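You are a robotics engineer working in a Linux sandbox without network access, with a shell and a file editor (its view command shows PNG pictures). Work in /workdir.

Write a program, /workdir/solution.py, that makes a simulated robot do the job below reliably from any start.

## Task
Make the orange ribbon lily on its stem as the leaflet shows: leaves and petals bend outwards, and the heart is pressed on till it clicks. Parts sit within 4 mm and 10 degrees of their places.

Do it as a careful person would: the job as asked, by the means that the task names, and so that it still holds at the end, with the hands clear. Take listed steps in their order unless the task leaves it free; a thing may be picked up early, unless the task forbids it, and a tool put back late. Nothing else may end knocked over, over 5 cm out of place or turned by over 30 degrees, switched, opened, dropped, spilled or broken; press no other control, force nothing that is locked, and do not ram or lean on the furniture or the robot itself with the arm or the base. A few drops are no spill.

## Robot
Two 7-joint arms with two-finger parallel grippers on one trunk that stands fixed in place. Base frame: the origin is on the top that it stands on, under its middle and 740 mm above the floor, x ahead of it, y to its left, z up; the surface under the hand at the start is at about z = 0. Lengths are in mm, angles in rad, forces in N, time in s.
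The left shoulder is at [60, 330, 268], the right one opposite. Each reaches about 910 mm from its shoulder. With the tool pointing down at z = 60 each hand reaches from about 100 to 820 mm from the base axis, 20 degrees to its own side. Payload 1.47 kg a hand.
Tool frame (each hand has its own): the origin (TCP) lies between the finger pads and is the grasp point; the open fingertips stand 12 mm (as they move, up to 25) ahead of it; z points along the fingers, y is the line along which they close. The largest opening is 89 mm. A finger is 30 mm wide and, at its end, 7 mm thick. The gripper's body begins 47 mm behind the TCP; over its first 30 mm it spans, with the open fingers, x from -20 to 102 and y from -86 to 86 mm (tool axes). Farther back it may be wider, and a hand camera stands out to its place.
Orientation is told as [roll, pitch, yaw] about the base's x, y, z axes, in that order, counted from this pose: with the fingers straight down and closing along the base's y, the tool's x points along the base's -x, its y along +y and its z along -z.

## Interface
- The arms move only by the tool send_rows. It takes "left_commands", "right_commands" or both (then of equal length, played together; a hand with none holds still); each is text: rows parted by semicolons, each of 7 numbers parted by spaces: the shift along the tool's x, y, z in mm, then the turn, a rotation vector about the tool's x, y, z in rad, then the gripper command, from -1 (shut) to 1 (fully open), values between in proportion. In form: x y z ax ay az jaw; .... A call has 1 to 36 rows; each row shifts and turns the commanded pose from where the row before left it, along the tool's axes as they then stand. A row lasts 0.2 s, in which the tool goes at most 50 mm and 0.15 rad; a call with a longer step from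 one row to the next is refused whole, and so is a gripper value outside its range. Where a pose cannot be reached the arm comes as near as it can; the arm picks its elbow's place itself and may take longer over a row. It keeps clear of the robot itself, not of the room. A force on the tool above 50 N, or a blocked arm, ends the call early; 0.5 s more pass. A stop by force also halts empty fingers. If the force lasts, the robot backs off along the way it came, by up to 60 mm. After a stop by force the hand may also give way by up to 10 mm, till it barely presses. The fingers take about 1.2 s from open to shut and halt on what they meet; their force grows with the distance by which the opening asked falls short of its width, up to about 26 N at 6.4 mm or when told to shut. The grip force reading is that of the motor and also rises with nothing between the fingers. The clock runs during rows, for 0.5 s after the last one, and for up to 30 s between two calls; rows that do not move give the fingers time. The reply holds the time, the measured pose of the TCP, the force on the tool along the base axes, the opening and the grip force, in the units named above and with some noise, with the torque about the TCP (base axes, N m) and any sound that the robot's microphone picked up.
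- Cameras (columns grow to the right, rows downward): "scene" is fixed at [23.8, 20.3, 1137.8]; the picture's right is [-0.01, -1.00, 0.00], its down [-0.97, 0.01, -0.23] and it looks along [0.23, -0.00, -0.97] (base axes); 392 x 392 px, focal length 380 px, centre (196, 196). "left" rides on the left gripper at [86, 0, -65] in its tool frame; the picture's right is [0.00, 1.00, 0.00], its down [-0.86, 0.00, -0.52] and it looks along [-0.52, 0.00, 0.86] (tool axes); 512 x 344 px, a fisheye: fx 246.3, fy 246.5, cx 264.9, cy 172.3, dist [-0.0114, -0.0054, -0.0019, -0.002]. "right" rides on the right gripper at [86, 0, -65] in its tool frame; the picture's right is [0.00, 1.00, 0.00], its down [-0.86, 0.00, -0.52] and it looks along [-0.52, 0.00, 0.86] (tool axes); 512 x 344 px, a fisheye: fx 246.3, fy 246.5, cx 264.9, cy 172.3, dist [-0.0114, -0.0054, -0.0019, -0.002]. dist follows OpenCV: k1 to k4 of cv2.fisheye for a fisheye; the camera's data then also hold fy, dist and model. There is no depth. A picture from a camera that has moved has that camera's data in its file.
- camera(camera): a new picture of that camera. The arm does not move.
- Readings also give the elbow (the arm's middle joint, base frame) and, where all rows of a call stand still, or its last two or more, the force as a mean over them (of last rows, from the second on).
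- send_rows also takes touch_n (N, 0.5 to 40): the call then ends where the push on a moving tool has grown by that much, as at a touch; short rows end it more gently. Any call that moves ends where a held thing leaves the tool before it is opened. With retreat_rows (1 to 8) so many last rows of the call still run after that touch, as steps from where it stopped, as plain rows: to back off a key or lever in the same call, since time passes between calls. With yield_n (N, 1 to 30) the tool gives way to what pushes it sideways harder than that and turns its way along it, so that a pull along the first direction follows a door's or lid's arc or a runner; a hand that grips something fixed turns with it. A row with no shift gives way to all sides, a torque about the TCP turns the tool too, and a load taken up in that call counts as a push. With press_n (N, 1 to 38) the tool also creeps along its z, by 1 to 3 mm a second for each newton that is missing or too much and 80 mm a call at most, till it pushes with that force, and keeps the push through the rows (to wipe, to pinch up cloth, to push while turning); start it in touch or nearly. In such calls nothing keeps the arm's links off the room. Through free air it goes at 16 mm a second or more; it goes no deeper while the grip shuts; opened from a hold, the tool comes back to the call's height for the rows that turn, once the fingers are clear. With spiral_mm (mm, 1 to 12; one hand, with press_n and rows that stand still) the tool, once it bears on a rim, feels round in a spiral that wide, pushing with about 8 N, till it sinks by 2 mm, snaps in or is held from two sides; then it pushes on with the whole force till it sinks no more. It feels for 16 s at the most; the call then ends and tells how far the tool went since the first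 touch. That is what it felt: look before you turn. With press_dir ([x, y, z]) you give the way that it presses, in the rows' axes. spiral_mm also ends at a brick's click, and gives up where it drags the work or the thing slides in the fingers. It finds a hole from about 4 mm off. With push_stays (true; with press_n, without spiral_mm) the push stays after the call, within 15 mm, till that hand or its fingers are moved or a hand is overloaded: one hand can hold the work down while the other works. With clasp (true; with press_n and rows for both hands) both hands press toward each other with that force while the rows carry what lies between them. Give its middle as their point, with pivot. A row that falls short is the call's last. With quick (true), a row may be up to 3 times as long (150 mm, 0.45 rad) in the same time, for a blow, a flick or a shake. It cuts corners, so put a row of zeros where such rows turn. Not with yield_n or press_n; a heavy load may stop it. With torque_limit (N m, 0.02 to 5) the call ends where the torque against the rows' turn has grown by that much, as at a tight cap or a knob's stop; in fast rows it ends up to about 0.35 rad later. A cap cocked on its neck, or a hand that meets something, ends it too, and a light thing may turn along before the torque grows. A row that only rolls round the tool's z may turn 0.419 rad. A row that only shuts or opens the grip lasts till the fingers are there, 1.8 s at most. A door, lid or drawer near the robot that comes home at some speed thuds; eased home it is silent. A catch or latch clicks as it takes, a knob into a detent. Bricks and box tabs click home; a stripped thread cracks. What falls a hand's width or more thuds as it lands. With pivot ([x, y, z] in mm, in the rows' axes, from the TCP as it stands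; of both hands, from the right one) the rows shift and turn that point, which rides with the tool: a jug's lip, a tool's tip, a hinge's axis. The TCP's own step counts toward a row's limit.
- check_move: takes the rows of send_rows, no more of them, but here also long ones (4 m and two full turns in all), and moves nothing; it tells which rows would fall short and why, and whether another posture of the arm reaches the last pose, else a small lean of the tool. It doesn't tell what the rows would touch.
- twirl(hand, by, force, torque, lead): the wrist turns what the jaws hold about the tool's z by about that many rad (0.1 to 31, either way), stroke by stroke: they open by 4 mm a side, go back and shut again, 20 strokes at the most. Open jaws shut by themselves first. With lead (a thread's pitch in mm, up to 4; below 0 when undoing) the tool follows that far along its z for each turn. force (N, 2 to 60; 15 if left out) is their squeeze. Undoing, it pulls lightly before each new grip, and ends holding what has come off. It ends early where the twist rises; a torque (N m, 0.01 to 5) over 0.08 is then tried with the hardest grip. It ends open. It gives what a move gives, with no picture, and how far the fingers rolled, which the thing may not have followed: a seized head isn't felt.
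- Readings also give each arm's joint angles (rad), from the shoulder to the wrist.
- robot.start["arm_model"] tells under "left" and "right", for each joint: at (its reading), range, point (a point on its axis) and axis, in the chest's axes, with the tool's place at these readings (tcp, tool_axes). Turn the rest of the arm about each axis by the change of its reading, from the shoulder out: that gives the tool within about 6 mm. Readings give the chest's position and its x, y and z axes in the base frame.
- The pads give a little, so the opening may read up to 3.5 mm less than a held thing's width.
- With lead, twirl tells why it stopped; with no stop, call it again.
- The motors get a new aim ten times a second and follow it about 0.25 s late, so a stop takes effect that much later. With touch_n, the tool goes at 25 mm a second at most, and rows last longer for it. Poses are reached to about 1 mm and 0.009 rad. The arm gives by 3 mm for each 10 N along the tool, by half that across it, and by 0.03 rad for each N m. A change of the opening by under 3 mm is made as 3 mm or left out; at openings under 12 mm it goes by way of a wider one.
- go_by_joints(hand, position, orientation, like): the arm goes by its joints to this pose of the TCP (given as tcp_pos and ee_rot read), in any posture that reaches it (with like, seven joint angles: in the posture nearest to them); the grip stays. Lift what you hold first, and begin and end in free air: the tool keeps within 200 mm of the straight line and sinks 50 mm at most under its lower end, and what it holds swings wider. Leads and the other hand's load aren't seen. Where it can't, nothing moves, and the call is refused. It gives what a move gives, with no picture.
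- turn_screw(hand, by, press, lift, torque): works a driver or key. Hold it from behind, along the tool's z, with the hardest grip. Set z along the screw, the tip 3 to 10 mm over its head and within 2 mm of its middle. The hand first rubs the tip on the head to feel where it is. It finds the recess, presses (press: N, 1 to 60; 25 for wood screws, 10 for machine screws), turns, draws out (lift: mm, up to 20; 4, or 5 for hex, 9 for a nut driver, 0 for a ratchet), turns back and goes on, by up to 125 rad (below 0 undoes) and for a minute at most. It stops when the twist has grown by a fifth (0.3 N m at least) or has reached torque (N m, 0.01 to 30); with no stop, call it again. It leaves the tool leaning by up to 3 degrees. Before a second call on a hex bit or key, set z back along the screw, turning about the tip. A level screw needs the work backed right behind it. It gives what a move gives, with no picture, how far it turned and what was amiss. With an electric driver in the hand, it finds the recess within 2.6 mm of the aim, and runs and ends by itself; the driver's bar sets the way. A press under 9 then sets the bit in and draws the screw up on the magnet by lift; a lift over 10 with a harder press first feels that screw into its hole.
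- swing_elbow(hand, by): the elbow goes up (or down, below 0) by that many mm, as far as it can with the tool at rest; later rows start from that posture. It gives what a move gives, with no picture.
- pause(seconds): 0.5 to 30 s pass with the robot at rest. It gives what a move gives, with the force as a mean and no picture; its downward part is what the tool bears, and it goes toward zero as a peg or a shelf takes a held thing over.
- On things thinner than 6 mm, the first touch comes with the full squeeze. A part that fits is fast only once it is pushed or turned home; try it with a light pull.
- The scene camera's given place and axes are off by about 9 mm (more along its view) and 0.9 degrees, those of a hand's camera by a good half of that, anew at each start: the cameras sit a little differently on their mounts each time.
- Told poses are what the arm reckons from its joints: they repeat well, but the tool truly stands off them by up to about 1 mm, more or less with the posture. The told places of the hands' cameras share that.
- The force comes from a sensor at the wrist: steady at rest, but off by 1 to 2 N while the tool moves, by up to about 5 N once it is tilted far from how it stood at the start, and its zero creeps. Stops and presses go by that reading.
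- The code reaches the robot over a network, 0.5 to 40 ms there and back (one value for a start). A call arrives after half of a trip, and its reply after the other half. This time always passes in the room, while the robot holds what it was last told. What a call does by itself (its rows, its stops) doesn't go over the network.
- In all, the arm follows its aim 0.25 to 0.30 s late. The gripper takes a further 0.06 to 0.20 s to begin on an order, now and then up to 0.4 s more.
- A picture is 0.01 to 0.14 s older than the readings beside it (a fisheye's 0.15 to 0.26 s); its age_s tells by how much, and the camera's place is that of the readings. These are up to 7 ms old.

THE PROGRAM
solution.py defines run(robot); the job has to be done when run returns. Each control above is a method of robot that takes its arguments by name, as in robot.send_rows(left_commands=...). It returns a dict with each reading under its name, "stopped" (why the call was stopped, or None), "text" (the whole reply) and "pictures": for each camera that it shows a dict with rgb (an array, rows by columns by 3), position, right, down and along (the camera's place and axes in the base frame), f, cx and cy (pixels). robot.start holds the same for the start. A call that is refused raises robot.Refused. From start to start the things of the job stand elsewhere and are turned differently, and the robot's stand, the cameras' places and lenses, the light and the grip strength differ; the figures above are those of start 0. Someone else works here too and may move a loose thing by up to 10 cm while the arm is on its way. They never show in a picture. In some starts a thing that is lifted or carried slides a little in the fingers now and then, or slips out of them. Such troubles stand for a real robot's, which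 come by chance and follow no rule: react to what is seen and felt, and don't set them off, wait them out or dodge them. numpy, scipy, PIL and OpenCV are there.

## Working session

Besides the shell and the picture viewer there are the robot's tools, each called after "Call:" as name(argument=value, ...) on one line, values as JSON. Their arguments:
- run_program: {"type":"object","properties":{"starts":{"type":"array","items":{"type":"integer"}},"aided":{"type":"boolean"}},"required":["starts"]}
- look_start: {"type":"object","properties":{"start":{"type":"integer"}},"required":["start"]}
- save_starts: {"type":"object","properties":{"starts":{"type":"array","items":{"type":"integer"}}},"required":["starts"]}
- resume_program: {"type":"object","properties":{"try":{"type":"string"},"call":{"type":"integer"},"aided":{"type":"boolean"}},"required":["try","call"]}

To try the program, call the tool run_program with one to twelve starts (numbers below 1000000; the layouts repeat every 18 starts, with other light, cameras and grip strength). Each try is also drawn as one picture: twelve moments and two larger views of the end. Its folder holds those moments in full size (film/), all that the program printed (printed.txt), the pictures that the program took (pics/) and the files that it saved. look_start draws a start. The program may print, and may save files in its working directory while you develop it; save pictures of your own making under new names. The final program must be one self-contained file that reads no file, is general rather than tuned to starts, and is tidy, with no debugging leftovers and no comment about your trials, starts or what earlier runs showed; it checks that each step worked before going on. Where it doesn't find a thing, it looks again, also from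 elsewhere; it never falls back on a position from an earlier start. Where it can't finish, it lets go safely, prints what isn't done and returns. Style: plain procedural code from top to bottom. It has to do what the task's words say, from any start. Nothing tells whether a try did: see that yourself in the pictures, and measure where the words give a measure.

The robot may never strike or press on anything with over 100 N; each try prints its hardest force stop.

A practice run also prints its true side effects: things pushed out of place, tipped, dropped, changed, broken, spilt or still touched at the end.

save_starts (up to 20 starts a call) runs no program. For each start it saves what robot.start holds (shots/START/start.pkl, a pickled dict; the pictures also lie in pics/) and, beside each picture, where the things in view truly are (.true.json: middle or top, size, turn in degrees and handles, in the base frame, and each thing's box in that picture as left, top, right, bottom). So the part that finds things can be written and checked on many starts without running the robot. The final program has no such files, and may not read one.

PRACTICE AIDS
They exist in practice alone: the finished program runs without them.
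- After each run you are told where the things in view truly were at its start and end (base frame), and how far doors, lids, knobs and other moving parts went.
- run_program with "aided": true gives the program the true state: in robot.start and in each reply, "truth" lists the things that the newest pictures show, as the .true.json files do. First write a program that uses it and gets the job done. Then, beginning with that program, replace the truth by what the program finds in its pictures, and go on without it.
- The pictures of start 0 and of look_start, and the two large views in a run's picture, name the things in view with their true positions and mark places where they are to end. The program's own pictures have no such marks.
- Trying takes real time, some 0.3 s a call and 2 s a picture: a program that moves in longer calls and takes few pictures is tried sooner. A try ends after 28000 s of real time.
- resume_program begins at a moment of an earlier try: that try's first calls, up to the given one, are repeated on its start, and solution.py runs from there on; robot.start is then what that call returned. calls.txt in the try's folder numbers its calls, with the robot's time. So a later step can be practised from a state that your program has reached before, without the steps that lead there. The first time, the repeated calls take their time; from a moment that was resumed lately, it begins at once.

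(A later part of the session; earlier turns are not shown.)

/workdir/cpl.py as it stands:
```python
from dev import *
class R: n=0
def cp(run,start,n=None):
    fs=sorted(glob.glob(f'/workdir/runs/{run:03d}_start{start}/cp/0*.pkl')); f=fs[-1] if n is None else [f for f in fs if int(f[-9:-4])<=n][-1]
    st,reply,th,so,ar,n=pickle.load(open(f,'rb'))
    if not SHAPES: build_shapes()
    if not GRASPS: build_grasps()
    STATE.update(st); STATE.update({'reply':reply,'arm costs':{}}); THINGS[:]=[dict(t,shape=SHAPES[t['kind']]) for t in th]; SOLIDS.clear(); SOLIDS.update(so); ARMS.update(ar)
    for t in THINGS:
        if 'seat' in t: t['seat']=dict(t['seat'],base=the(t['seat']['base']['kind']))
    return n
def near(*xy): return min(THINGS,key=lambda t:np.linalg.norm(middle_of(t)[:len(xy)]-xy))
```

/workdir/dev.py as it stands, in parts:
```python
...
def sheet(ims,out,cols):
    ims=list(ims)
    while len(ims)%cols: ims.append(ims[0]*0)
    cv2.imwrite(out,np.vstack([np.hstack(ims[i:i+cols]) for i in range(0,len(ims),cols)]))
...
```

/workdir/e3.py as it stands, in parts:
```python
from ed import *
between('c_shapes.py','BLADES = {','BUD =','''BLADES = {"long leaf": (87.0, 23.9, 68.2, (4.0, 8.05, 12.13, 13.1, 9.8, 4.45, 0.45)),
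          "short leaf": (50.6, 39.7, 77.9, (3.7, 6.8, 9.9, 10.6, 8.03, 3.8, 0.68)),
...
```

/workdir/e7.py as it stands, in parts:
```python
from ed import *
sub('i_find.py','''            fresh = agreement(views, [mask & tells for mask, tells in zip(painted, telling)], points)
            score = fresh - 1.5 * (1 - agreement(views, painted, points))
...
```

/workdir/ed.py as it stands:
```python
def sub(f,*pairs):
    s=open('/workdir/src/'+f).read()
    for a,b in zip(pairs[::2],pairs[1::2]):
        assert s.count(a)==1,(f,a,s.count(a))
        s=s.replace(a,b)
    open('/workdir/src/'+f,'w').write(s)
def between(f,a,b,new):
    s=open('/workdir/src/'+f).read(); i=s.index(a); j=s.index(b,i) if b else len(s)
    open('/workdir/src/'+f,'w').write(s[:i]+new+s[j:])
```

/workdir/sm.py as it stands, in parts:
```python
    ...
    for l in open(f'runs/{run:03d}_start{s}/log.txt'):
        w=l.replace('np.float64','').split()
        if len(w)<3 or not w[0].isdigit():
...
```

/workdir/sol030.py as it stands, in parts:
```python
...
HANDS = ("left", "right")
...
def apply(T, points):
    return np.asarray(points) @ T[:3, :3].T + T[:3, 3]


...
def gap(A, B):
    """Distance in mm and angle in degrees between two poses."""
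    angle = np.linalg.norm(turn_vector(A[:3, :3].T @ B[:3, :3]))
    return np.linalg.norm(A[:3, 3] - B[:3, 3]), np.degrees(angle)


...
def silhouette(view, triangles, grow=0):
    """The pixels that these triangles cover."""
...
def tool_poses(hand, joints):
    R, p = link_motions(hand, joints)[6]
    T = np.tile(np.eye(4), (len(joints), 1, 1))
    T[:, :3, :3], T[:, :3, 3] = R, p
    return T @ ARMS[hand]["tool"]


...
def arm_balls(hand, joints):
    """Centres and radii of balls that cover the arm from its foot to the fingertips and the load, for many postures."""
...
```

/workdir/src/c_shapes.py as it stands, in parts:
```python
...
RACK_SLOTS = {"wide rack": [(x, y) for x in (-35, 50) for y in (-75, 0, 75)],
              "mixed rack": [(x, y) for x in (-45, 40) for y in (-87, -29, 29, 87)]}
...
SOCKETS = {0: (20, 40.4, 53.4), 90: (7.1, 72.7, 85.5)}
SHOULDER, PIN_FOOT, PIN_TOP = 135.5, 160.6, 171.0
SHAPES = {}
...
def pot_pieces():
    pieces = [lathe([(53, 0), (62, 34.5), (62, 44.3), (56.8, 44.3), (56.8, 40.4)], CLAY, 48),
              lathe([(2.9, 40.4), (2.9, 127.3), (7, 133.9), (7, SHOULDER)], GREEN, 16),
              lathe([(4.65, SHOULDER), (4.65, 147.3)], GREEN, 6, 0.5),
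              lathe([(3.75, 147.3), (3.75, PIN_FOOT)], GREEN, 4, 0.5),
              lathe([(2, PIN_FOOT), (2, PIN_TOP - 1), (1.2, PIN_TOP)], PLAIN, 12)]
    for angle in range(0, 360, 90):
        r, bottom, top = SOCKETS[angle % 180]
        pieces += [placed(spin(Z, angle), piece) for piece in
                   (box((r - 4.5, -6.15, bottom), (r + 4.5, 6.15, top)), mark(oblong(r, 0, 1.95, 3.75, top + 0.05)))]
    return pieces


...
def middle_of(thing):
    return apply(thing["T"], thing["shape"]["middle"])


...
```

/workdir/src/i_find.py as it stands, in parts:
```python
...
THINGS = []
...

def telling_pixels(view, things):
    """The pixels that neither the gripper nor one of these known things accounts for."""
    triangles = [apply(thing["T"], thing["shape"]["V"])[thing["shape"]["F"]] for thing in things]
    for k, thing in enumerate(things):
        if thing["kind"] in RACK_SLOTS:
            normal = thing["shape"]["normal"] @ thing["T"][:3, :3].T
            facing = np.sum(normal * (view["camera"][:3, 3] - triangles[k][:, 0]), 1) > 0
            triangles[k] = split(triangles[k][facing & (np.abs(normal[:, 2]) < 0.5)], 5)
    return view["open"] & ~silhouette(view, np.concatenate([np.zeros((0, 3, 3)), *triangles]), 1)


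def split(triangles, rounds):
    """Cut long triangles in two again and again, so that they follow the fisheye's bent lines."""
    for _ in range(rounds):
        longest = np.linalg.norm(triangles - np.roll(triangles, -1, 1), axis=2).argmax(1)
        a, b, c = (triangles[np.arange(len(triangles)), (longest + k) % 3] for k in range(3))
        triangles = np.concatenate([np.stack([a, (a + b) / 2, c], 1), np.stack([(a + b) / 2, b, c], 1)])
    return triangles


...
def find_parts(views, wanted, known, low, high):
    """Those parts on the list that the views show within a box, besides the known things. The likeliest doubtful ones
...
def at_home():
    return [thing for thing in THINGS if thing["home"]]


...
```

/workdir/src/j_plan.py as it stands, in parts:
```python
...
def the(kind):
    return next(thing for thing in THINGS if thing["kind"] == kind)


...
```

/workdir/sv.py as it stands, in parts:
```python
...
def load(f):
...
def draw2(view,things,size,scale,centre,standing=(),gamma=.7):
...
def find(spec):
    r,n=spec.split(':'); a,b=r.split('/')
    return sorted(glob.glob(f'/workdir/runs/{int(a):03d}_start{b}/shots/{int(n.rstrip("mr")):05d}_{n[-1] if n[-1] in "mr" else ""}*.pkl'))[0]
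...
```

View /workdir/v/a.png

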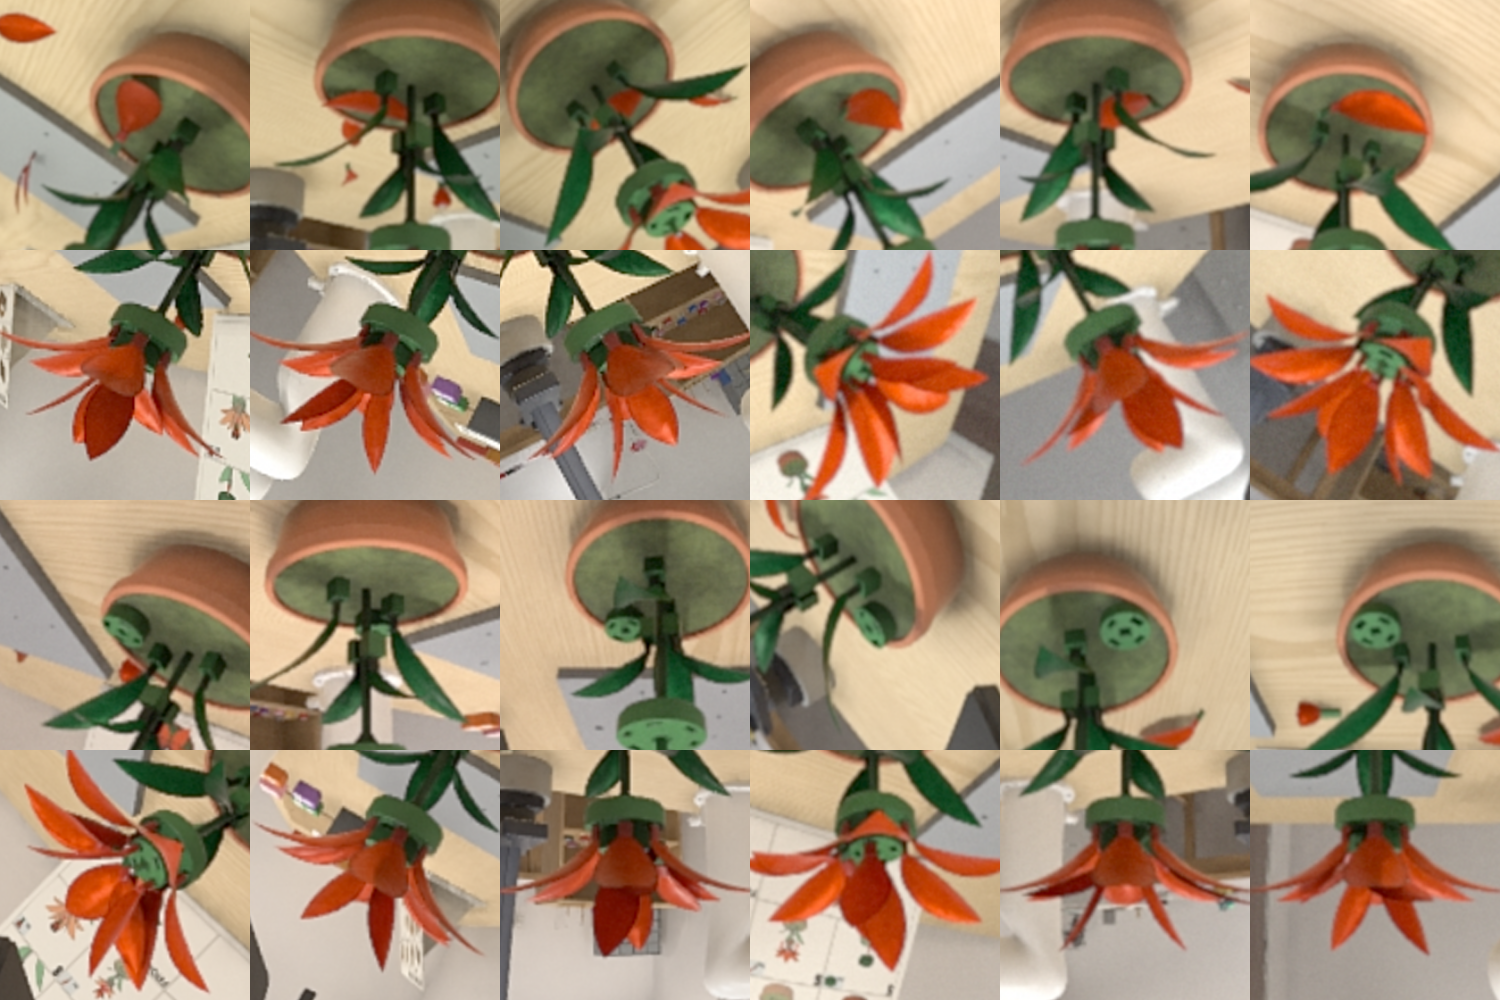

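```bash
cd /workdir && python - <<'E'
import glob,re,numpy as np,pickle
n=0;out=[]
for f in sorted(glob.glob('runs/02[0-7]*/log.txt')+glob.glob('runs/03[01]*/log.txt')):
    L=open(f).read().split('\n'); n+=1
    cps=sorted(glob.glob(f[:-7]+'cp/0*.pkl'))
    if not cps: continue
    th=pickle.load(open(cps[0],'rb'))[2]; pot=th[0]['T'][:3,3]
    for i,l in enumerate(L):
        if 'SLIPPED' in l and not any('TESTDROP' in m for m in L[i-4:i]):
            p=np.array([float(x) for x in re.findall(r'-?\d+\.\d*',l)][-3:])
            st=[m for m in L[i-3:i] if 'STOPPED' in m]
            out.append((round(float(np.linalg.norm((p-pot)[:2]))),round(p[2]),l.split()[4][0]+l.split()[5][0],(st[-1].split()[3][:4] if st else '-'),f[5:16].replace('_start','/')))
print(n,len(out)); print(' '.join(f"{a},{b},{c},{d},{e};" for a,b,c,d,e in sorted(out)))
E
```

```text
57 24
5,276,up,go_b,030/40; 49,236,wp,-,025/20; 68,243,wp,go_b,030/44; 87,234,wp,go_b,030/47; 91,245,wp,-,025/20; 119,189,wp,go_b,030/44; 137,375,wp,go_b,027/34; 156,200,wp,go_b,027/34; 177,198,sr,go_b,031/50; 182,216,up,send,025/26; 201,290,wp,-,027/39; 229,256,wp,go_b,025/26; 255,146,up,go_b,030/40; 300,47,sl,send,025/27; 307,72,up,send,031/54; 330,274,wp,go_b,027/34; 417,45,up,send,030/43; 424,40,wp,go_b,025/26; 429,67,wp,go_b,025/30; 460,56,wp,go_b,027/34; 461,43,sl,send,025/31; 525,224,up,go_b,025/27; 544,77,wp,go_b,027/34; 555,151,wp,go_b,030/45;
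```

```bash
cd /workdir && cat src/b_mesh.py | sed -n 1,67p; python - <<'E'
from ed import *
between('i_find.py','def telling_pixels','def split','''def telling_pixels(view, things):
    """The pixels that neither the gripper nor one of these known things accounts for. Parts may lie on a rack or the soil."""
    triangles = [apply(thing["T"], thing["shape"]["V"])[thing["shape"]["F"]] for thing in things]
    for k, thing in enumerate(things):
        normal = thing["shape"]["normal"] @ thing["T"][:3, :3].T
        facing = np.sum(normal * (view["camera"][:3, 3] - triangles[k][:, 0]), 1) > 0
        if thing["kind"] in RACK_SLOTS:
            triangles[k] = split(triangles[k][facing & (np.abs(normal[:, 2]) < 0.5)], 5)
        elif thing["kind"] == "pot":
            triangles[k] = triangles[k][facing & (np.abs(thing["shape"]["centroid"][:, 2] - SOIL) > 0.1)]
    return view["open"] & ~silhouette(view, np.concatenate([np.zeros((0, 3, 3)), *triangles]), 1)


''')
sub('c_shapes.py','SHOULDER, PIN_FOOT, PIN_TOP = 135.5,','SOIL, SHOULDER, PIN_FOOT, PIN_TOP = 40.4, 135.5,',
'(56.8, 40.4)]','(56.8, SOIL)]','(2.9, 40.4)','(2.9, SOIL)')
E
cat > q9.py <<'E'
from sv import *
from cpl import *
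import dev
dev.DEBUG=False
rows=[]
for s,n,kind,truth in [(52,1399,'wide petal',(298,65,57)),(52,1511,'wide petal',(298,65,57)),(49,765,'small ring',(299,-117,47)),(49,889,'small ring',(299,-117,47)),(54,627,'large ring',0),(54,756,'large ring',0),(55,1740,'upright petal',0),(55,1855,'upright petal',0),(50,2065,'upright petal',(313,-23,177)),(50,2177,'upright petal',(313,-23,177))]:
    cp(31,s,n); views,things,standing,_=load(find(f'31/{s}:{n}'))
    THINGS[:]=[t for t in THINGS if t['home'] or t['kind'] in RACK_SLOTS or np.linalg.norm((middle_of(t)-the('pot')['T'][:3,3])[:2])>130]
    c=the('pot')['T'][:3,3]; t=time.time()
    f=find_parts(views,[kind],THINGS,c-(110,110,0),c+(110,110,230))
    print(s,n,kind,truth,len(views),[(middle_of(p),round(p['support'],2),round(p['merit'])) for p in f],round(time.time()-t))
E
OMP_NUM_THREADS=1 python q9.py | sed 's/np.float64//g'
```

```text
# ---------------------------------------------------------------- meshes

PLAIN, RED, GREEN, BLACK, CLAY = range(5)


def loft(loops, paint, closed=True):
    """The skin over a row of loops of points; closed ones run counter-clockwise and are capped."""
    loops = np.array(loops, float)
    n, m = loops.shape[:2]
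    index = np.arange(n * m).reshape(n, m)
    if closed:
        index = np.column_stack([index, index[:, 0]])
    a, b, c, d = (k.ravel() for k in (index[:-1, :-1], index[:-1, 1:], index[1:, 1:], index[1:, :-1]))
    faces = [np.column_stack([a, b, c]), np.column_stack([a, c, d])]
    if closed:
        fan = np.column_stack([np.zeros(m - 2, int), np.arange(1, m - 1), np.arange(2, m)])
        faces += [fan[:, ::-1], fan + (n - 1) * m]
    faces = np.vstack(faces)
    return loops.reshape(-1, 3), faces, np.full(len(faces), paint)


def oblong(x, y, half_x, half_y, z):
    return [[x + i * half_x, y + j * half_y, z] for i, j in ((1, -1), (1, 1), (-1, 1), (-1, -1))]


def box(low, high, paint=PLAIN):
    (x, y, _), (half_x, half_y, _) = np.add(low, high) / 2, np.subtract(high, low) / 2
    return loft([oblong(x, y, half_x, half_y, z) for z in (low[2], high[2])], paint)


def polygon(radius, z, corners, phase=0.0):
    angle = 2 * np.pi * (np.arange(corners) + phase) / corners
    return np.column_stack([radius * np.cos(angle), radius * np.sin(angle), np.full(corners, z)])


def lathe(profile, paint, corners=24, phase=0.0):
    return loft([polygon(radius, z, corners, phase) for radius, z in profile], paint)


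def mark(loop, paint=PLAIN):
    """A flat patch, such as the mouth of a hole."""
    m = len(loop)
    faces = np.column_stack([np.zeros(m - 2, int), np.arange(1, m - 1), np.arange(2, m)])
    return np.array(loop, float), faces, np.full(m - 2, paint)


def placed(T, piece):
    return apply(T, piece[0]), piece[1], piece[2]


def mesh(pieces):
    """Join pieces, and list each edge with the faces on its two sides."""
    first = np.cumsum([0] + [len(piece[0]) for piece in pieces])
    V = np.vstack([piece[0] for piece in pieces])
    F = np.vstack([piece[1] + k for piece, k in zip(pieces, first)])
    paint = np.concatenate([piece[2] for piece in pieces])
    normal = unit(np.cross(V[F[:, 1]] - V[F[:, 0]], V[F[:, 2]] - V[F[:, 0]]))
    pairs = np.sort(F[:, [0, 1, 1, 2, 2, 0]].reshape(-1, 2), 1)
    key = pairs[:, 0] * len(V) + pairs[:, 1]
    one = np.unique(key, return_index=True)[1]
    other = len(key) - 1 - np.unique(key[::-1], return_index=True)[1]
    sides = np.column_stack([one, other]) // 3
    crease = np.sum(normal[sides[:, 0]] * normal[sides[:, 1]], 1) < 0.62
    return dict(V=V, F=F, paint=paint, normal=normal, centroid=V[F].mean(1), edges=pairs[one], sides=sides,
                rim=one == other, crease=crease, middle=(V.min(0) + V.max(0)) / 2)
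52 1399 wide petal (298, 65, 57) 6 [(array([297.33,  65.12,  55.65]), (0.76), 313)] 2
52 1511 wide petal (298, 65, 57) 6 [(array([297.49,  64.99,  55.69]), (0.78), 390)] 2
49 765 small ring (299, -117, 47) 6 [(array([ 299.22, -116.46,   45.64]), (0.81), 500)] 2
49 889 small ring (299, -117, 47) 6 [(array([ 299.19, -116.3 ,   45.64]), (0.83), 509)] 2
54 627 large ring 0 6 [] 26
54 756 large ring 0 6 [] 26
55 1740 upright petal 0 6 [] 13
55 1855 upright petal 0 6 [] 8
50 2065 upright petal (313, -23, 177) 6 [] 8
50 2177 upright petal (313, -23, 177) 6 [] 4
```

```bash
cd /workdir && cat > q8.py <<'E'
from sv import *
from cpl import *
rows=[]
for spec,c in [('31/54:627',(292,78,70)),('31/54:1188',(292,78,70))]:
    views,things,standing,_=load(find(spec))
    rows+=[cv2.resize(draw2(v,[],70,2,c),(230,230)) for v in views[:6]]+[np.zeros((230,230,3),np.uint8)]*(6-len(views))
sheet(rows,'v/a.png',6)
E
python q8.py; grep "PART large\|sliding\|slid \|refit large\|plan " runs/031_start54/log.txt | sed 's/np.float64//g' | sed -n '5,48p' | cut -c1-150
```

```text
  431   730 PART large ring [185.72 358.48  21.04]  0
  450   764    refit large ring 0.86 [1.6  1.47] [185.83 359.11  19.6 ]
  450   776    plan ('left', True, (4.4), (46.0), array([-0.34, -0.21, -0.91]))
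  502   844 PART large ring [283.01 100.21  50.  ]  2
  516   919    refit large ring 0.0 [ 41.02 101.46] [303.63  71.36  29.43]
  627  1128 PART large ring [  62.63 -713.86   13.96]  1
  641  1169    refit large ring 0.47 [86.6  97.17] [ 129.94 -662.15   52.36]
  867  1598 PART large ring [ 58.49 -24.11  23.06]  1
  882  1644    refit large ring 0.57 [ 1.07 13.92] [ 59.14 -24.04  22.26]
  992  1838 PART large ring [ 59.03 -24.01  23.11]  1
 1005  1893    refit large ring 0.62 [1.05 9.92] [ 59.15 -23.93  22.11]
 1005  1912    plan None
 1012  1931    sliding [ 0.87 -0.5   0.  ] [ 86.28 -19.38  70.56] [-0.57  0.55 -0.61] [ 1.64 -1.68 -2.96] [ 0.76 -0.08 -0.92]
 1013  1933    slid [ 45.03 -26.59 -24.87] [ 0.71 -0.11 -1.1 ]
 1014  1933 PART large ring [102.45 -48.93  23.06]  2
 1034  1968    refit large ring 0.7 [ 50.   175.93] [ 59.43 -23.47  23.29]
 1034  1986    plan None
 1044  2018    sliding [ 0.87 -0.5   0.  ] [ 81.18 -25.14  70.67] [-0.57 -0.55 -0.61] [1.86 1.28 0.3 ] [ 0.03 -1.23  0.71]
 1045  2020    slid [ 45.96 -23.92  -9.3 ] [ 0.04 -1.03  0.74]
 1046  2021 PART large ring [102.73 -48.47  22.99]  3
 1065  2059    refit large ring 0.47 [ 53.87 163.17] [ 56.14 -21.47  22.1 ]
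 1188  2272 PART large ring [ 58.71 -23.92  23.04]  1
 1205  2313    refit large ring 0.6 [ 0.6  28.36] [ 59.3  -23.68  23.07]
 1315  2476 PART large ring [ 59.05 -24.17  23.09]  1
 1329  2513    refit large ring 0.59 [0.29 7.72] [ 59.29 -23.77  23.17]
 1441  2672 PART large ring [ 58.74 -23.67  23.08]  1
 1459  2712    refit large ring 0.8 [ 0.56 25.98] [ 58.93 -24.13  23.28]
 1459  2722    plan None
 1467  2735    sliding [ 0.87 -0.5   0.  ] [ 85.06 -20.6   70.65] [-0.57  0.55 -0.61] [ 1.66 -1.67 -3.11] [ 0.46  0.48 -1.61]
 1468  2736    slid [ 44.16 -26.47 -23.31] [ 0.52  0.51 -1.74]
 1583  2895 PART large ring [ 73.56 -34.82   6.72]  1
 1598  2922    refit large ring 0.75 [  0.35 120.03] [ 73.24 -34.72   6.73]
 1598  2925    plan ('left', True, (6.9), (46.0), array([-0.18,  0.11, -0.98]))
 1697  3027    plan ('left', True, (4.6), (29.0), array([ 0.  ,  0.02, -1.  ]))
 1785  3128    plan ('left', True, (5.4), (30.5), array([-0.25, -0.09, -0.96]))
 1911  3306    plan ('right', True, (8.2), (30.5), array([ 0.01,  0.02, -1.  ]))
 1980  3382    plan ('left', True, (5.0), (30.5), array([-0.06, -0.03, -1.  ]))
 2057  3471    plan ('left', False, (14.1), (26.7), array([ 0.,  0., -1.]))
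 2168  3632    plan ('left', False, (16.2), (4.0), array([-0.42, -0.25, -0.87]))
 2266  3771    plan ('left', True, (6.1), (27.3), array([-0.62, -0.1 , -0.78]))
 2464  4014    plan ('left', False, (9.8), (3.6), array([ 0.07,  0.44, -0.89]))
 2577  4186    plan ('right', False, (11.0), (6.6), array([-0.05,  0.17, -0.98]))
 2691  4386    plan ('right', False, (10.4), (6.7), array([-0.13,  0.11, -0.98]))
 2805  4542    plan ('right', True, (6.9), (21.2), array([-0.64, -0.  , -0.77]))
```

View /workdir/v/a.png

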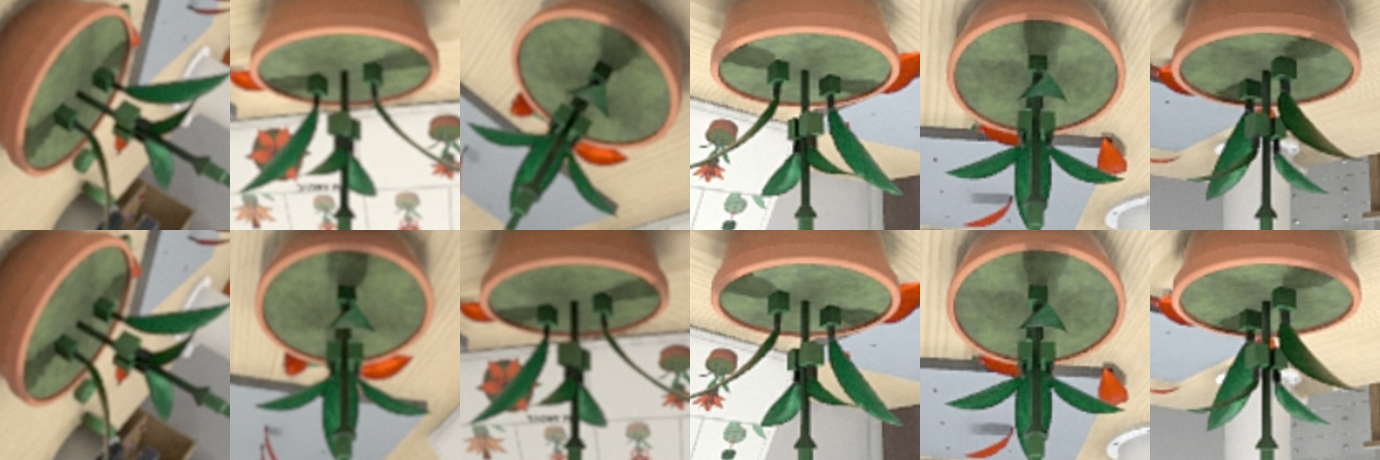

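```bash
cd /workdir && for a in "41 852 872" "41 1177 1190" "50 931 945" "50 1689 1730" "51 1372 1500" "51 1857 1990"; do set -- $a; echo "== $a"; awk -v a=$2 -v b=$3 '$1>=a && $1<=b' runs/031_start$1/log.txt | grep -v "heap\|neighbour\|above\| rack\|feel\|register\|at grasp\|occupant" | sed 's/np.float64//g; s/  */ /g; s/it found no way there; nothing moved//' | cut -c1-185 | head -24; done
```

```text
== 41 852 872
 852 1565 PART wide petal [ 61.25 430.57 1.7 ] 1
 869 1615 refit wide petal 0.91 [1.82 1.5 ] [ 60.86 432.26 1.84]
 869 1617 plan ('left', True, (11.5), (30.5), array([ 0.43, -0.19, -0.88]))
 869 1617 no way left grip [ 31.6 444.92 70.73] [ 0.43 -0.19 -0.88]
 869 1617 PART wide petal [166.99 193.53 2.25] 1
== 41 1177 1190
 1177 2027 PART wide petal [ 60.86 432.26 2.09] 2
 1190 2053 refit wide petal 0.91 [0.55 0.34] [ 60.91 432.45 1.79]
 1190 2058 plan ('left', False, (14.1), (8.0), array([-0.07, -0.16, -0.98]))
 1190 2058 no way left grip [ 27.94 458.22 74.09] [-0.07 -0.16 -0.98]
 1190 2058 PART wide petal [338.93 325.16 30.26] slot 2
== 50 931 945
 931 1620 PART wide petal [201.06 336.3 2.05] 0
== 50 1689 1730
 1689 2767 PART upright petal [ 88.71 -202.97 3.01] 1
 1702 2787 refit upright petal 0.86 [0.58 0.1 ] [ 88.79 -203.01 2.39]
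 1702 2792 plan ('right', False, (18.4), (6.0), array([-0.3 , -0.16, -0.94]))
 1702 2792 no way right grip [ 118.66 -220.45 71.68] [-0.3 -0.16 -0.94]
 1702 2792 PART upright petal [ 88.79 -203.01 2.96] 2
 1718 2818 refit upright petal 0.89 [1.91 0.74] [ 88.27 -201.7 4.07]
 1718 2821 plan ('left', False, (21.6), (6.1), array([-0.3 , -0.16, -0.94]))
 1730 2842 no path left [ 0.12 1.27 1.65 1.88 -1.05 1.28 -2.25] [-2.92 -0.59 -1.92 1.96 -0.28 0.88 -2.71] (array([4.38, 5.51]), array([257.42, 255.42]))
 1730 2842 no way left grip [ 118.21 -219.18 71.61] [-0.3 -0.16 -0.94]
 1730 2842 PART upright petal [317.33 16.23 50. ] 2
== 51 1372 1500
 1372 2446 PART upright petal [289.6 189.06 2.79] 0
 1387 2484 refit upright petal 0.92 [2.02 0.98] [289.24 188.75 1.28]
 1387 2491 plan ('left', False, (13.2), (11.6), array([ 0.32, -0.27, -0.91]))
 1395 2500 still there upright petal 0.93 [161. 168.] [0.23 0.17 0.14]
 1401 2505 gripped [ 0.48 -0.6 1.43] 3.9 11.6 23.0
 1404 2508 holding left 3.9 False False
 1407 2515 REFUSED go_by_joints 
 1423 2539 refit upright petal 0.72 [0.94 2.4 ] [ 445.77 -148.72 147.02]
 1423 2540 take over 3.9 ((5.8), (21.2), array([-0.05, 0.63, -0.78]))
 1423 2540 no way right grip [ 470.49 -196.17 215.15] [-0.05 0.63 -0.78]
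 1423 2540 holding left 3.9 True None
 1423 2541 no way left <genexpr> [ 440. -120. 150.] [-0.05 -0.1 -0.99]
 1423 2541 no way left <genexpr> [ 440. -120. 150.] [-0.1 0.01 -0.99]
 1423 2541 no way left <genexpr> [ 440. -120. 150.] [ 0.1 0.1 -0.99]
 1423 2541 holding left 3.9 True None
 1443 2572 refit upright petal 0.78 [1.91 1.18] [ 299.49 -199.95 146.97]
 1443 2573 take over 3.9 ((6.6), (22.2), array([-0.43, 0.5 , -0.75]))
 1443 2573 no way right grip [ 346.14 -228.06 209.31] [-0.43 0.5 -0.75]
 1443 2573 holding left 3.9 True None
 1451 2585 laid down [156.07 139.8 13.28]
 1453 2587 PART upright petal [ 333.76 -376.08 3.15] 0
 1470 2612 refit upright petal 0.89 [0.46 1.99] [ 334.16 -376.39 2.56]
 1470 2628 plan ('right', False, (7.9), (6.4), array([-0., -0., -1.]))
 1476 2634 still there upright petal 0.9 [187. 202.] [-0.09 -0.66 -0.99]
== 51 1857 1990
 1857 3165 PART upright petal [152.78 139.13 2.96] 1
 1878 3199 refit upright petal 0.95 [0.74 0.4 ] [152.87 138.86 3.5 ]
 1878 3202 plan ('left', False, (11.9), (6.4), array([ 0., -0., -1.]))
 1886 3219 still there upright petal 0.82 [115. 136.] [0.49 0.51 0.14]
 1892 3223 gripped [0.03 0.13 0.3 ] 6.7 6.4 24.6
 1895 3226 holding left 6.7 False False
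 1912 3255 refit upright petal 0.83 [2.02 6.58] [ 207.32 -156.93 163.34]
 1912 3258 take over 6.4 ((8.8), (21.2), array([-0.28, 0.27, -0.92]))
 1918 3266 still there upright petal 0.92 [ 99. 103.] [-0.33 -0.15 -0.43]
 1924 3273 gripped [ 0.86 -0.43 0.21] 22.1 21.2 25.1
 1925 3274 released [1.45 0.37 1.01] 12.0
 1926 3276 holding right 22.1 True 4.0
 1927 3278 SOUND ['heard: thud']
 1927 3285 no path left [-0.03 1.7 1.91 2.83 0.88 -1.62 1.54] [-2.37 0.7 2.14 1.81 -0.58 1.72 -2.64] (array([ 22.11, 300.19]), array([ 70.82, 235.13]))
 1927 3296 no path left [-0.03 1.7 1.91 2.83 0.88 -1.62 1.54] [-2.04 -0.53 0.96 1.83 0.43 1.63 2.71] (array([ 22.11, 128.32]), array([ 70.82, 238.65]))
 1927 3308 no path left [-0.03 1.7 1.91 2.83 0.88 -1.62 1.54] [ 0.99 0.62 -2.15 1.82 0.51 1.67 2.64] (array([ 22.11, 134.63]), array([ 70.82, 237.57]))
 1927 3314 no path left [-0.03 1.7 1.91 2.83 0.88 -1.62 1.54] [ 0.77 -0.7 -1. 1.81 -0.58 1.72 -2.64] (array([ 22.11, 300.18]), array([ 70.82, 235.16]))
 1927 3314 no way left park [360. 600. 380.] [ 0. 0. -1.]
 1927 3314 no way right put_in [291.38 95.54 311.17] [ 0.01 0. -1. ]
 1927 3314 holding right 22.1 True 4.0
 1934 3339 REFUSED go_by_joints 
 1940 3343 still there flower 0.18 [ 218. 1190.] [-0.09 -2.92 -0.68]
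 1956 3365 follow ((0.76), array([-2.94, -9.26, -0.52]), (2.039704372479208))
 1956 3365 holding right 21.6 True 8.3
```

```bash
cd /workdir && sed -n '1920,1948p' runs/031_start51/calls.txt | tr '\n' ';'; ls runs/031_start51/pics | grep png | awk -F_ '$1>1900 && $1<1975' | tr '\n' ' '; cat > q10.py <<'E'
from cpl import *
cp(31,51,1857); S=pickle.load(open('runs/031_start51/swings.pkl','rb'))
k=[i for i,s in enumerate(S) if abs(s[4][1]-1.7)<.03 and abs(s[4][3]-2.83)<.03][0]
for s in S[k-9:k+3]: print(s[0],s[1],s[2],s[3])
pts=np.vstack([apply(t['T'],t['shape']['points']) for t in at_home()]); tree=cKDTree(pts)
L=[s for s in S[:k] if s[0]=='left'][-1]
for j in (L[3],S[k][4]):
    c,r=arm_balls('left',j[None]); print(j,tool_poses('left',j[None])[0,:3,3],c[0,[7,12]],(tree.query(c[0])[0]-r)[5:20].round())
E
python q10.py
```

```text
1920 3335.0 s send_rows;1921 3336.2 s send_rows;1922 3337.3 s send_rows;1923 3338.5 s send_rows;1924 3341.0 s send_rows;1925 3342.6 s send_rows;1926 3345.5 s send_rows;1927 3347.6 s send_rows;1928 3370.9 s go_by_joints;1929 3372.5 s go_by_joints;1930 3375.3 s go_by_joints;1931 3377.7 s go_by_joints;1932 3380.1 s go_by_joints;1933 3381.3 s send_rows;1934 3384.2 s go_by_joints;1935 3385.3 s go_by_joints;1936 3386.8 s go_by_joints;1937 3388.6 s go_by_joints;1938 3390.5 s send_rows;1939 3390.5 s check_move;1940 3390.6 s camera;1941 3391.9 s send_rows;1942 3394.2 s send_rows;1943 3397.1 s go_by_joints;1944 3398.2 s send_rows;1945 3398.2 s camera;1946 3401.3 s go_by_joints;1947 3403.4 s go_by_joints;1948 3404.5 s send_rows;1901_right.png 1904_right.png 1907_right.png 1910_right.png 1913_right.png 1916_right.png 1919_right.png 1924_right.png 1931_left.png 1936_left.png 1939_left.png 1947_right.png 1951_right.png 1955_right.png 1965_left.png 1972_left.png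 Traceback (most recent call last):
  File "/workdir/q10.py", line 3, in <module>
    k=[i for i,s in enumerate(S) if abs(s[4][1]-1.7)<.03 and abs(s[4][3]-2.83)<.03][0]
      ~~~~~~~~~~~~~~~~~~~~~~~~~~~~~~~~~~~~~~~~~~~~~~~~~~~~~~~~~~~~~~~~~~~~~~~~~~~~~^^^
IndexError: list index out of range
```

```bash
cd /workdir && cat > q10.py <<'E'
from cpl import *
cp(31,51,1857); S=pickle.load(open('runs/031_start51/swings.pkl','rb'))
pts=np.vstack([apply(t['T'],t['shape']['points']) for t in at_home()]); tree=cKDTree(pts)
k=[i for i,s in enumerate(S) if s[0]=='left' and s[3] is not None and np.linalg.norm(tool_poses('left',s[3][None])[0,:3,3]-(207,-157,163))<60][-1]
for s in S[k-2:k+16]:
    j=s[3] if s[3] is not None else s[1]; c,r=arm_balls(s[0],np.linspace(s[1],j,12))
    print(s[0],j,'refused'*(s[3] is None),tool_poses(s[0],j[None])[0,:3,3].round(),round((tree.query(c)[0]-r).min()),s[4] if s[0]=='right' else '')
c,r=arm_balls('left',np.array([[-0.03,1.7,1.91,2.83,0.88,-1.62,1.54]])); print(c[0,[7,12]],tool_poses('left',np.array([[-0.03,1.7,1.91,2.83,0.88,-1.62,1.54]]))[0,:3,3],(tree.query(c[0])[0]-r)[5:20].round())
E
python q10.py
```

```text
left [-1.35  0.32  1.77  2.08 -0.99  0.93 -1.67]  [599. 231. 283.] 136 
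left [-0.41 -0.13  1.45  2.36 -1.33  0.07 -0.75]  [ 291. -158.  207.] 34 
left [-0.13 -0.23  1.27  2.48 -1.7  -0.07 -0.48]  [ 196. -123.  154.] 58 
left [-0.11 -0.64  0.93  2.72 -2.05 -0.6   0.1 ]  [200.  43. 131.] 28 
left [ 0.17 -0.35  0.82  2.57 -1.54 -0.1  -0.1 ]  [255. -95. 204.] 28 
left [ 0.74  0.14  0.55  2.25 -0.36  1.04 -0.58]  [220. -38. 107.] 39 
left [ 0.59  0.6   0.52  1.68 -0.12  1.46 -0.43]  [278. -69.  97.] 33 
left [ 0.55  0.72  0.46  1.54 -0.06  1.59 -0.39]  [304. -52.  85.] 28 
left [ 1.64  0.38 -0.49  2.02 -0.07  1.11  0.44]  [271. -56.  85.] 3 
left [ 2.    0.29 -0.86  2.19 -0.04  0.95  0.65]  [269. -50. 102.] 1 
left [ 0.5   0.35  0.35  1.5  -0.21  1.29 -0.32]  [483. -64. 268.] 11 
left [-0.91  0.5   1.2   1.66 -0.37  1.5  -1.5 ]  [551. 293. 242.] 95 
left [-2.35  0.72  2.14  1.82 -0.6   1.73 -2.63]  [360. 600. 378.] 202 
left [-1.58  0.35  2.4   2.03 -0.23  1.39 -2.32]  [372.  73. 318.] 90 
left [-0.6  -0.08  1.18  2.04 -0.04  1.21 -0.27]  [436.  96. 236.] 4 
left [-0.13 -0.29  0.66  2.06  0.06  1.15  0.66]  [443.  94. 318.] 36 
left [-0.56 -0.81  0.86  2.12  0.44  1.92  2.71]  [253. 140. 319.] 100 
left [ 0.4  -0.29 -0.03  2.09 -0.09  1.3  -2.02]  [445. 203. 319.] 145 
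[[354.15 289.24 247.66]
 [ 67.28 111.98 345.61]] [184.99 -60.29 193.45] [139. 123.  70.  43.  60.  85. 116. 175. 126.  96.  70.  99.  78.  87.  42.]
```

```bash
cd /workdir && cat > q10.py <<'E'
from cpl import *
import re
tot=0
for d in sorted(glob.glob('runs/027_*')+glob.glob('runs/03[01]_*')):
    run,s=int(d[5:8]),int(d.split('start')[1]); cp(run,s); S=pickle.load(open(d+'/swings.pkl','rb'))
    for h in HANDS:
        L=[x for x in S if x[0]==h]; tot+=len(L)
        for a,b in zip(L,L[1:]):
            j0=a[3] if a[3] is not None else a[1]; j1=b[1]
            c=arm_balls(h,np.array([j0,j1]))[0]; e=np.linalg.norm(c[0,7]-c[1,7]); T=tool_poses(h,np.array([j0,j1]))
            if e>190: print(run,s,h[0],j0,j1,'elbow',c[0,7].round(),c[1,7].round(),'tool',np.round(gap(T[0],T[1])))
print(tot)
E
python q10.py | sed 's/  */ /g' | cut -c1-200 > o.txt; wc -l o.txt; head -40 o.txt
```

```text
11 o.txt
27 33 r [-1.6 1.11 1.77 2.72 0.34 0.67 -2.59] [-0.89 1.36 1.36 2.08 0.16 1.14 -2.81] elbow [ 103. -590. 406.] [ 282. -521. 319.] tool [86. 33.]
27 34 l [-1.45 0.81 2.61 2.6 -0.81 1.16 -1.85] [-1.7 1.62 2.02 2.85 -0.94 0.99 -2.71] elbow [109. 507. 502.] [ 68. 627. 277.] tool [74. 43.]
30 40 r [-0.12 0.09 1.01 2.66 -0.48 -0.38 -1.46] [-0.87 1.12 1.3 2.55 -1.31 0.05 -2.04] elbow [ 120. -292. 557.] [ 272. -504. 383.] tool [72. 33.]
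30 42 l [-0.41 0.28 0.16 2.51 -1.77 -1.1 -2.16] [-1.36 1.23 1.25 2.47 -2.4 -0.23 -2.59] elbow [184. 375. 535.] [166. 595. 351.] tool [53. 44.]
30 44 l [ 0.99 -0.29 0.3 2.89 -2.47 0.83 0.86] [ 0.94 -1.16 0.4 3.13 -1.8 0.24 0.23] elbow [ 28. 351. 563.] [-103. 519. 430.] tool [120. 1.]
31 51 l [ 0. 0.51 1.37 2.82 0.37 -0.86 2.68] [-0.03 1.7 1.91 2.83 0.88 -1.62 1.54] elbow [213. 278. 518.] [354. 288. 247.] tool [75. 0.]
31 51 r [-0.26 0.87 -0. 1.53 0.96 2.05 -1. ] [-0.13 0.05 -0.09 2.24 0.93 1.41 -1.18] elbow [ 309. -396. 417.] [ 125. -343. 558.] tool [74. 43.]
31 52 r [-0.51 0.25 0.95 1.96 0.65 1.17 -1. ] [-0.55 -0.49 0.8 2.47 1.26 1.2 -1. ] elbow [ 170. -342. 545.] [ -10. -243. 544.] tool [73. 30.]
31 54 l [-0.15 -0.15 -0.05 2.78 -2.09 -0.92 -1.74] [-0.2 -1.25 0.94 2.76 -2.13 -0.83 -0.22] elbow [ 69. 334. 566.] [-195. 235. 389.] tool [81. 44.]
31 55 l [ 1.21 -1.32 -0.36 2.84 2.21 -0.47 1.85] [ 0.8 -0.7 -0.17 2.75 2.31 0.16 1.9 ] elbow [-18. 591. 387.] [-37. 444. 525.] tool [106. 0.]
14644
```

```bash
cd /workdir && ls runs/031_start51/pics | grep png | awk -F_ '$1>1960 && $1<2080' | tr '\n' ' '; grep -n "1927\|1926\|1925\|1928" runs/031_start51/log.txt | cut -c1-100 | head -5; awk '$1>=1935 && $1<=1962' runs/031_start51/calls.txt | tr '\n' ';'; ls runs/031_start51/film
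```

```text
1965_left.png 1972_left.png 1976_left.png 1984_left.png 2003_right.png 2007_right.png 2010_right.png 2016_right.png 2040_right.png 2045_left.png 2049_left.png 2053_left.png 2056_left.png 2062_right.png 2069_left.png 2074_left.png 2075_right.png 552: 1925  3274    released [1.45 0.37 1.01] 12.0
553: 1926  3276    holding right 22.1 True 4.0
554: 1927  3278    SOUND ['heard: thud']
555: 1927  3285    no path left [-0.03  1.7   1.91  2.83  0.88 -1.62  1.54] [-2.37  0.7   2.14  1.81
556: 1927  3296    no path left [-0.03  1.7   1.91  2.83  0.88 -1.62  1.54] [-2.04 -0.53  0.96  1.83
1935 3385.3 s go_by_joints;1936 3386.8 s go_by_joints;1937 3388.6 s go_by_joints;1938 3390.5 s send_rows;1939 3390.5 s check_move;1940 3390.6 s camera;1941 3391.9 s send_rows;1942 3394.2 s send_rows;1943 3397.1 s go_by_joints;1944 3398.2 s send_rows;1945 3398.2 s camera;1946 3401.3 s go_by_joints;1947 3403.4 s go_by_joints;1948 3404.5 s send_rows;1949 3404.6 s camera;1950 3407.2 s go_by_joints;1951 3408.6 s go_by_joints;1952 3410.0 s send_rows;1953 3410.0 s camera;1954 3410.7 s check_move;1955 3412.1 s send_rows;1956 3412.1 s camera;1957 3415.9 s go_by_joints;1958 3418.2 s go_by_joints;1959 3419.3 s send_rows;1960 3419.4 s check_move;1961 3420.6 s send_rows;1962 3420.6 s camera;00_0s.png
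01_97s.png
02_313s.png
03_602s.png
04_1023s.png
05_1549s.png
06_2354s.png
07_3050s.png
08_3751s.png
09_4400s.png
10_5413s.png
11_6495s.png
```

```bash
cd /workdir/runs/031_start51/pics && python -c "
import cv2,numpy as np
I=[cv2.imread(f+'.png') for f in ('1984_left','2003_right','2010_right','2016_right','2040_right','2045_left')]
cv2.imwrite('/workdir/v/a.png',np.vstack([np.hstack(I[:3]),np.hstack(I[3:])]))"
```

```text
(no output)
```

View /workdir/v/a.png

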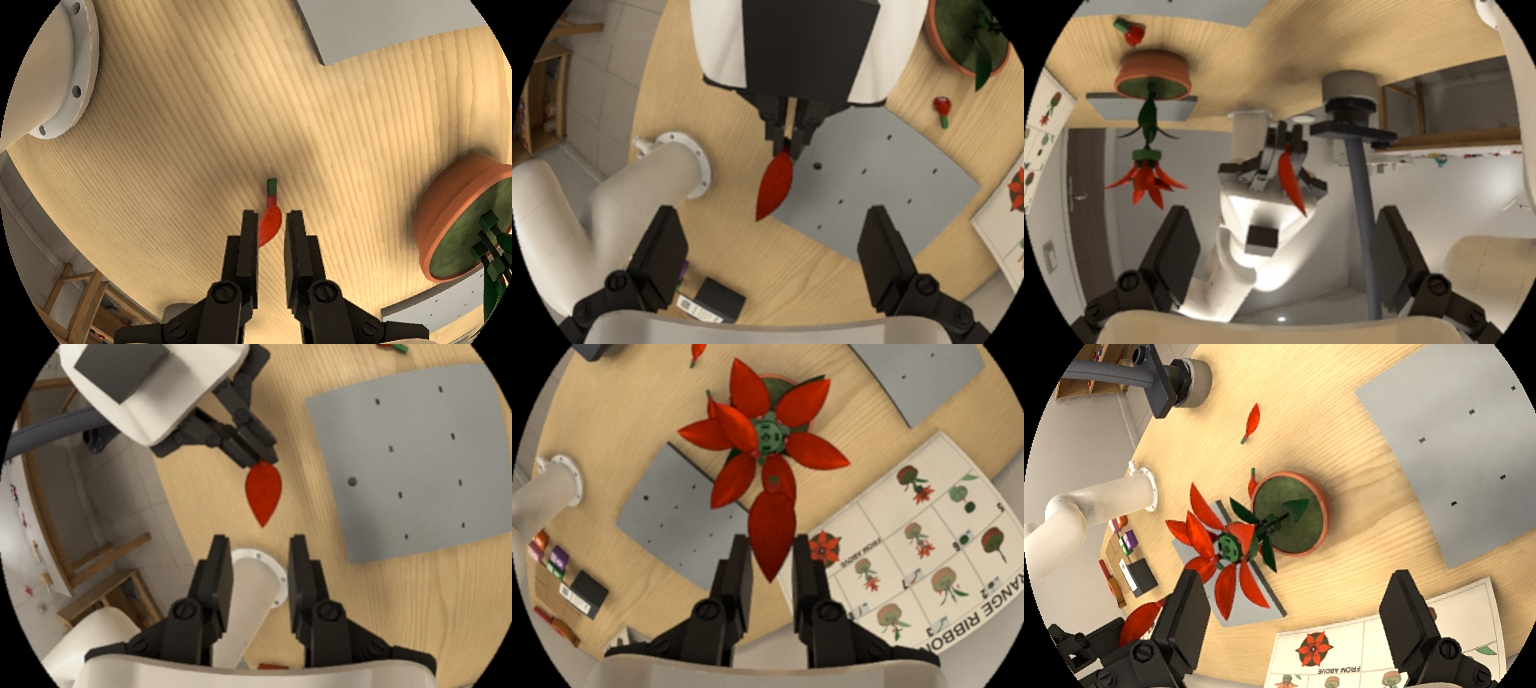

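```bash
cd /workdir && awk '$1>=2253 && $1<=2725' runs/031_start51/log.txt | grep "PART\|slid\|refit\|plan \|STOP\|grip" | sed 's/np.float64//g; s/  */ /g' | cut -c1-170; python sv.py 70 300 31/51:2273r 31/51:2585r 2>&1 | tail -1; ls runs/031_start51/shots | awk -F_ '$1>2253 && $1<2640' | tr '\n' ' '
```

```text
 2253 3832 PART upright petal [252.1 6.67 2.7 ] 1
 2274 3859 refit upright petal 0.9 [1.93 2.55] [252.84 7.75 1.19]
 2274 3861 plan None
 2282 3877 sliding [-0.87 -0.5 0. ] [249.96 6.7 33.86] [ 0.15 0.25 -0.96] [-0.53 -0.26 2.1 ] [-0.78 0.37 2.6 ]
 2283 3880 slid [-44.33 -24.86 -7.8 ] [-0.72 -0.18 0.85]
 2284 3881 PART upright petal [ 26.27 -697.21 17.06] 1
 2509 4193 PART upright petal [251.89 5.66 3.4 ] 1
 2527 4221 refit upright petal 0.9 [1.38 1.28] [252.31 6.72 3.3 ]
 2527 4225 plan None
 2534 4243 sliding [-0.87 -0.5 0. ] [239.25 9.01 39.05] [ 0.25 0.15 -0.96] [-0.73 -0.58 -0.55] [ 0.08 -0.45 0.52]
 2535 4245 slid [-43.93 -26.08 -13.05] [1.22 0.81 3.8 ]
 2536 4246 PART upright petal [209.01 -18.28 2.85] 2
 2556 4287 refit upright petal 0.87 [49.2 1.05] [251.77 6.22 2.26]
 2556 4290 plan None
 2563 4308 sliding [-0.97 -0.26 0. ] [248.11 3.42 37.39] [ 0.15 0.25 -0.96] [-0.52 -0.8 2.49] [ 0.37 -0.22 1.95]
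 2564 4310 slid [-47.82 -14.2 -2.11] [ 0.41 -0.45 2.01]
 2565 4310 PART upright petal [203.48 -6.73 2.98] 3
 2586 4349 refit upright petal 0.79 [51.17 32.38] [252.62 7.77 2.22]
 2586 4351 plan None
 2593 4371 sliding [-0.87 -0.5 0. ] [240.76 12.26 34.57] [ 0.15 0.25 -0.96] [-0.55 -1.41 1.78] [-0.79 0.05 2.52]
 2594 4374 slid [-43.95 -27.21 -8.32] [1.53 0.66 4.37]
 2595 4375 PART upright petal [209.32 -17.23 2.27] 4
 2610 4410 refit upright petal 0.88 [49.62 31.95] [252.71 6.51 2.67]
 2610 4413 plan None
 2615 4430 sliding [-0.97 -0.26 0. ] [248.91 3.87 37.23] [ 0.25 0.15 -0.96] [-0.66 -0.56 2.7 ] [-0.27 0.79 3.2 ]
 2616 4432 slid [-49.96 -13.06 -11.4 ] [-0.03 -0.14 0.59]
 2617 4433 PART upright petal [204.41 -6.44 2.84] 5
 2631 4462 refit upright petal 0.88 [50.89 64. ] [253.28 8.96 3.08]
 2631 4464 plan ('left', False, (20.0), (6.2), array([ 0.1 , 0.33, -0.94]))
 2644 4480 gripped [0.12 1.11 2.01] 4.8 6.2 23.5
 2664 4519 refit upright petal 0.76 [ 3.08 11.85] [ 437.84 -157.67 301.54]
 2676 4538 gripped [-0.58 -0.04 -0.15] 21.3 21.2 24.8
IndexError: list index out of range
02274_refit.pkl 02399_inspect.pkl 02509_inspect.pkl 02527_refit.pkl 02556_refit.pkl 02586_refit.pkl 02610_refit.pkl 02631_refit.pkl 
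```

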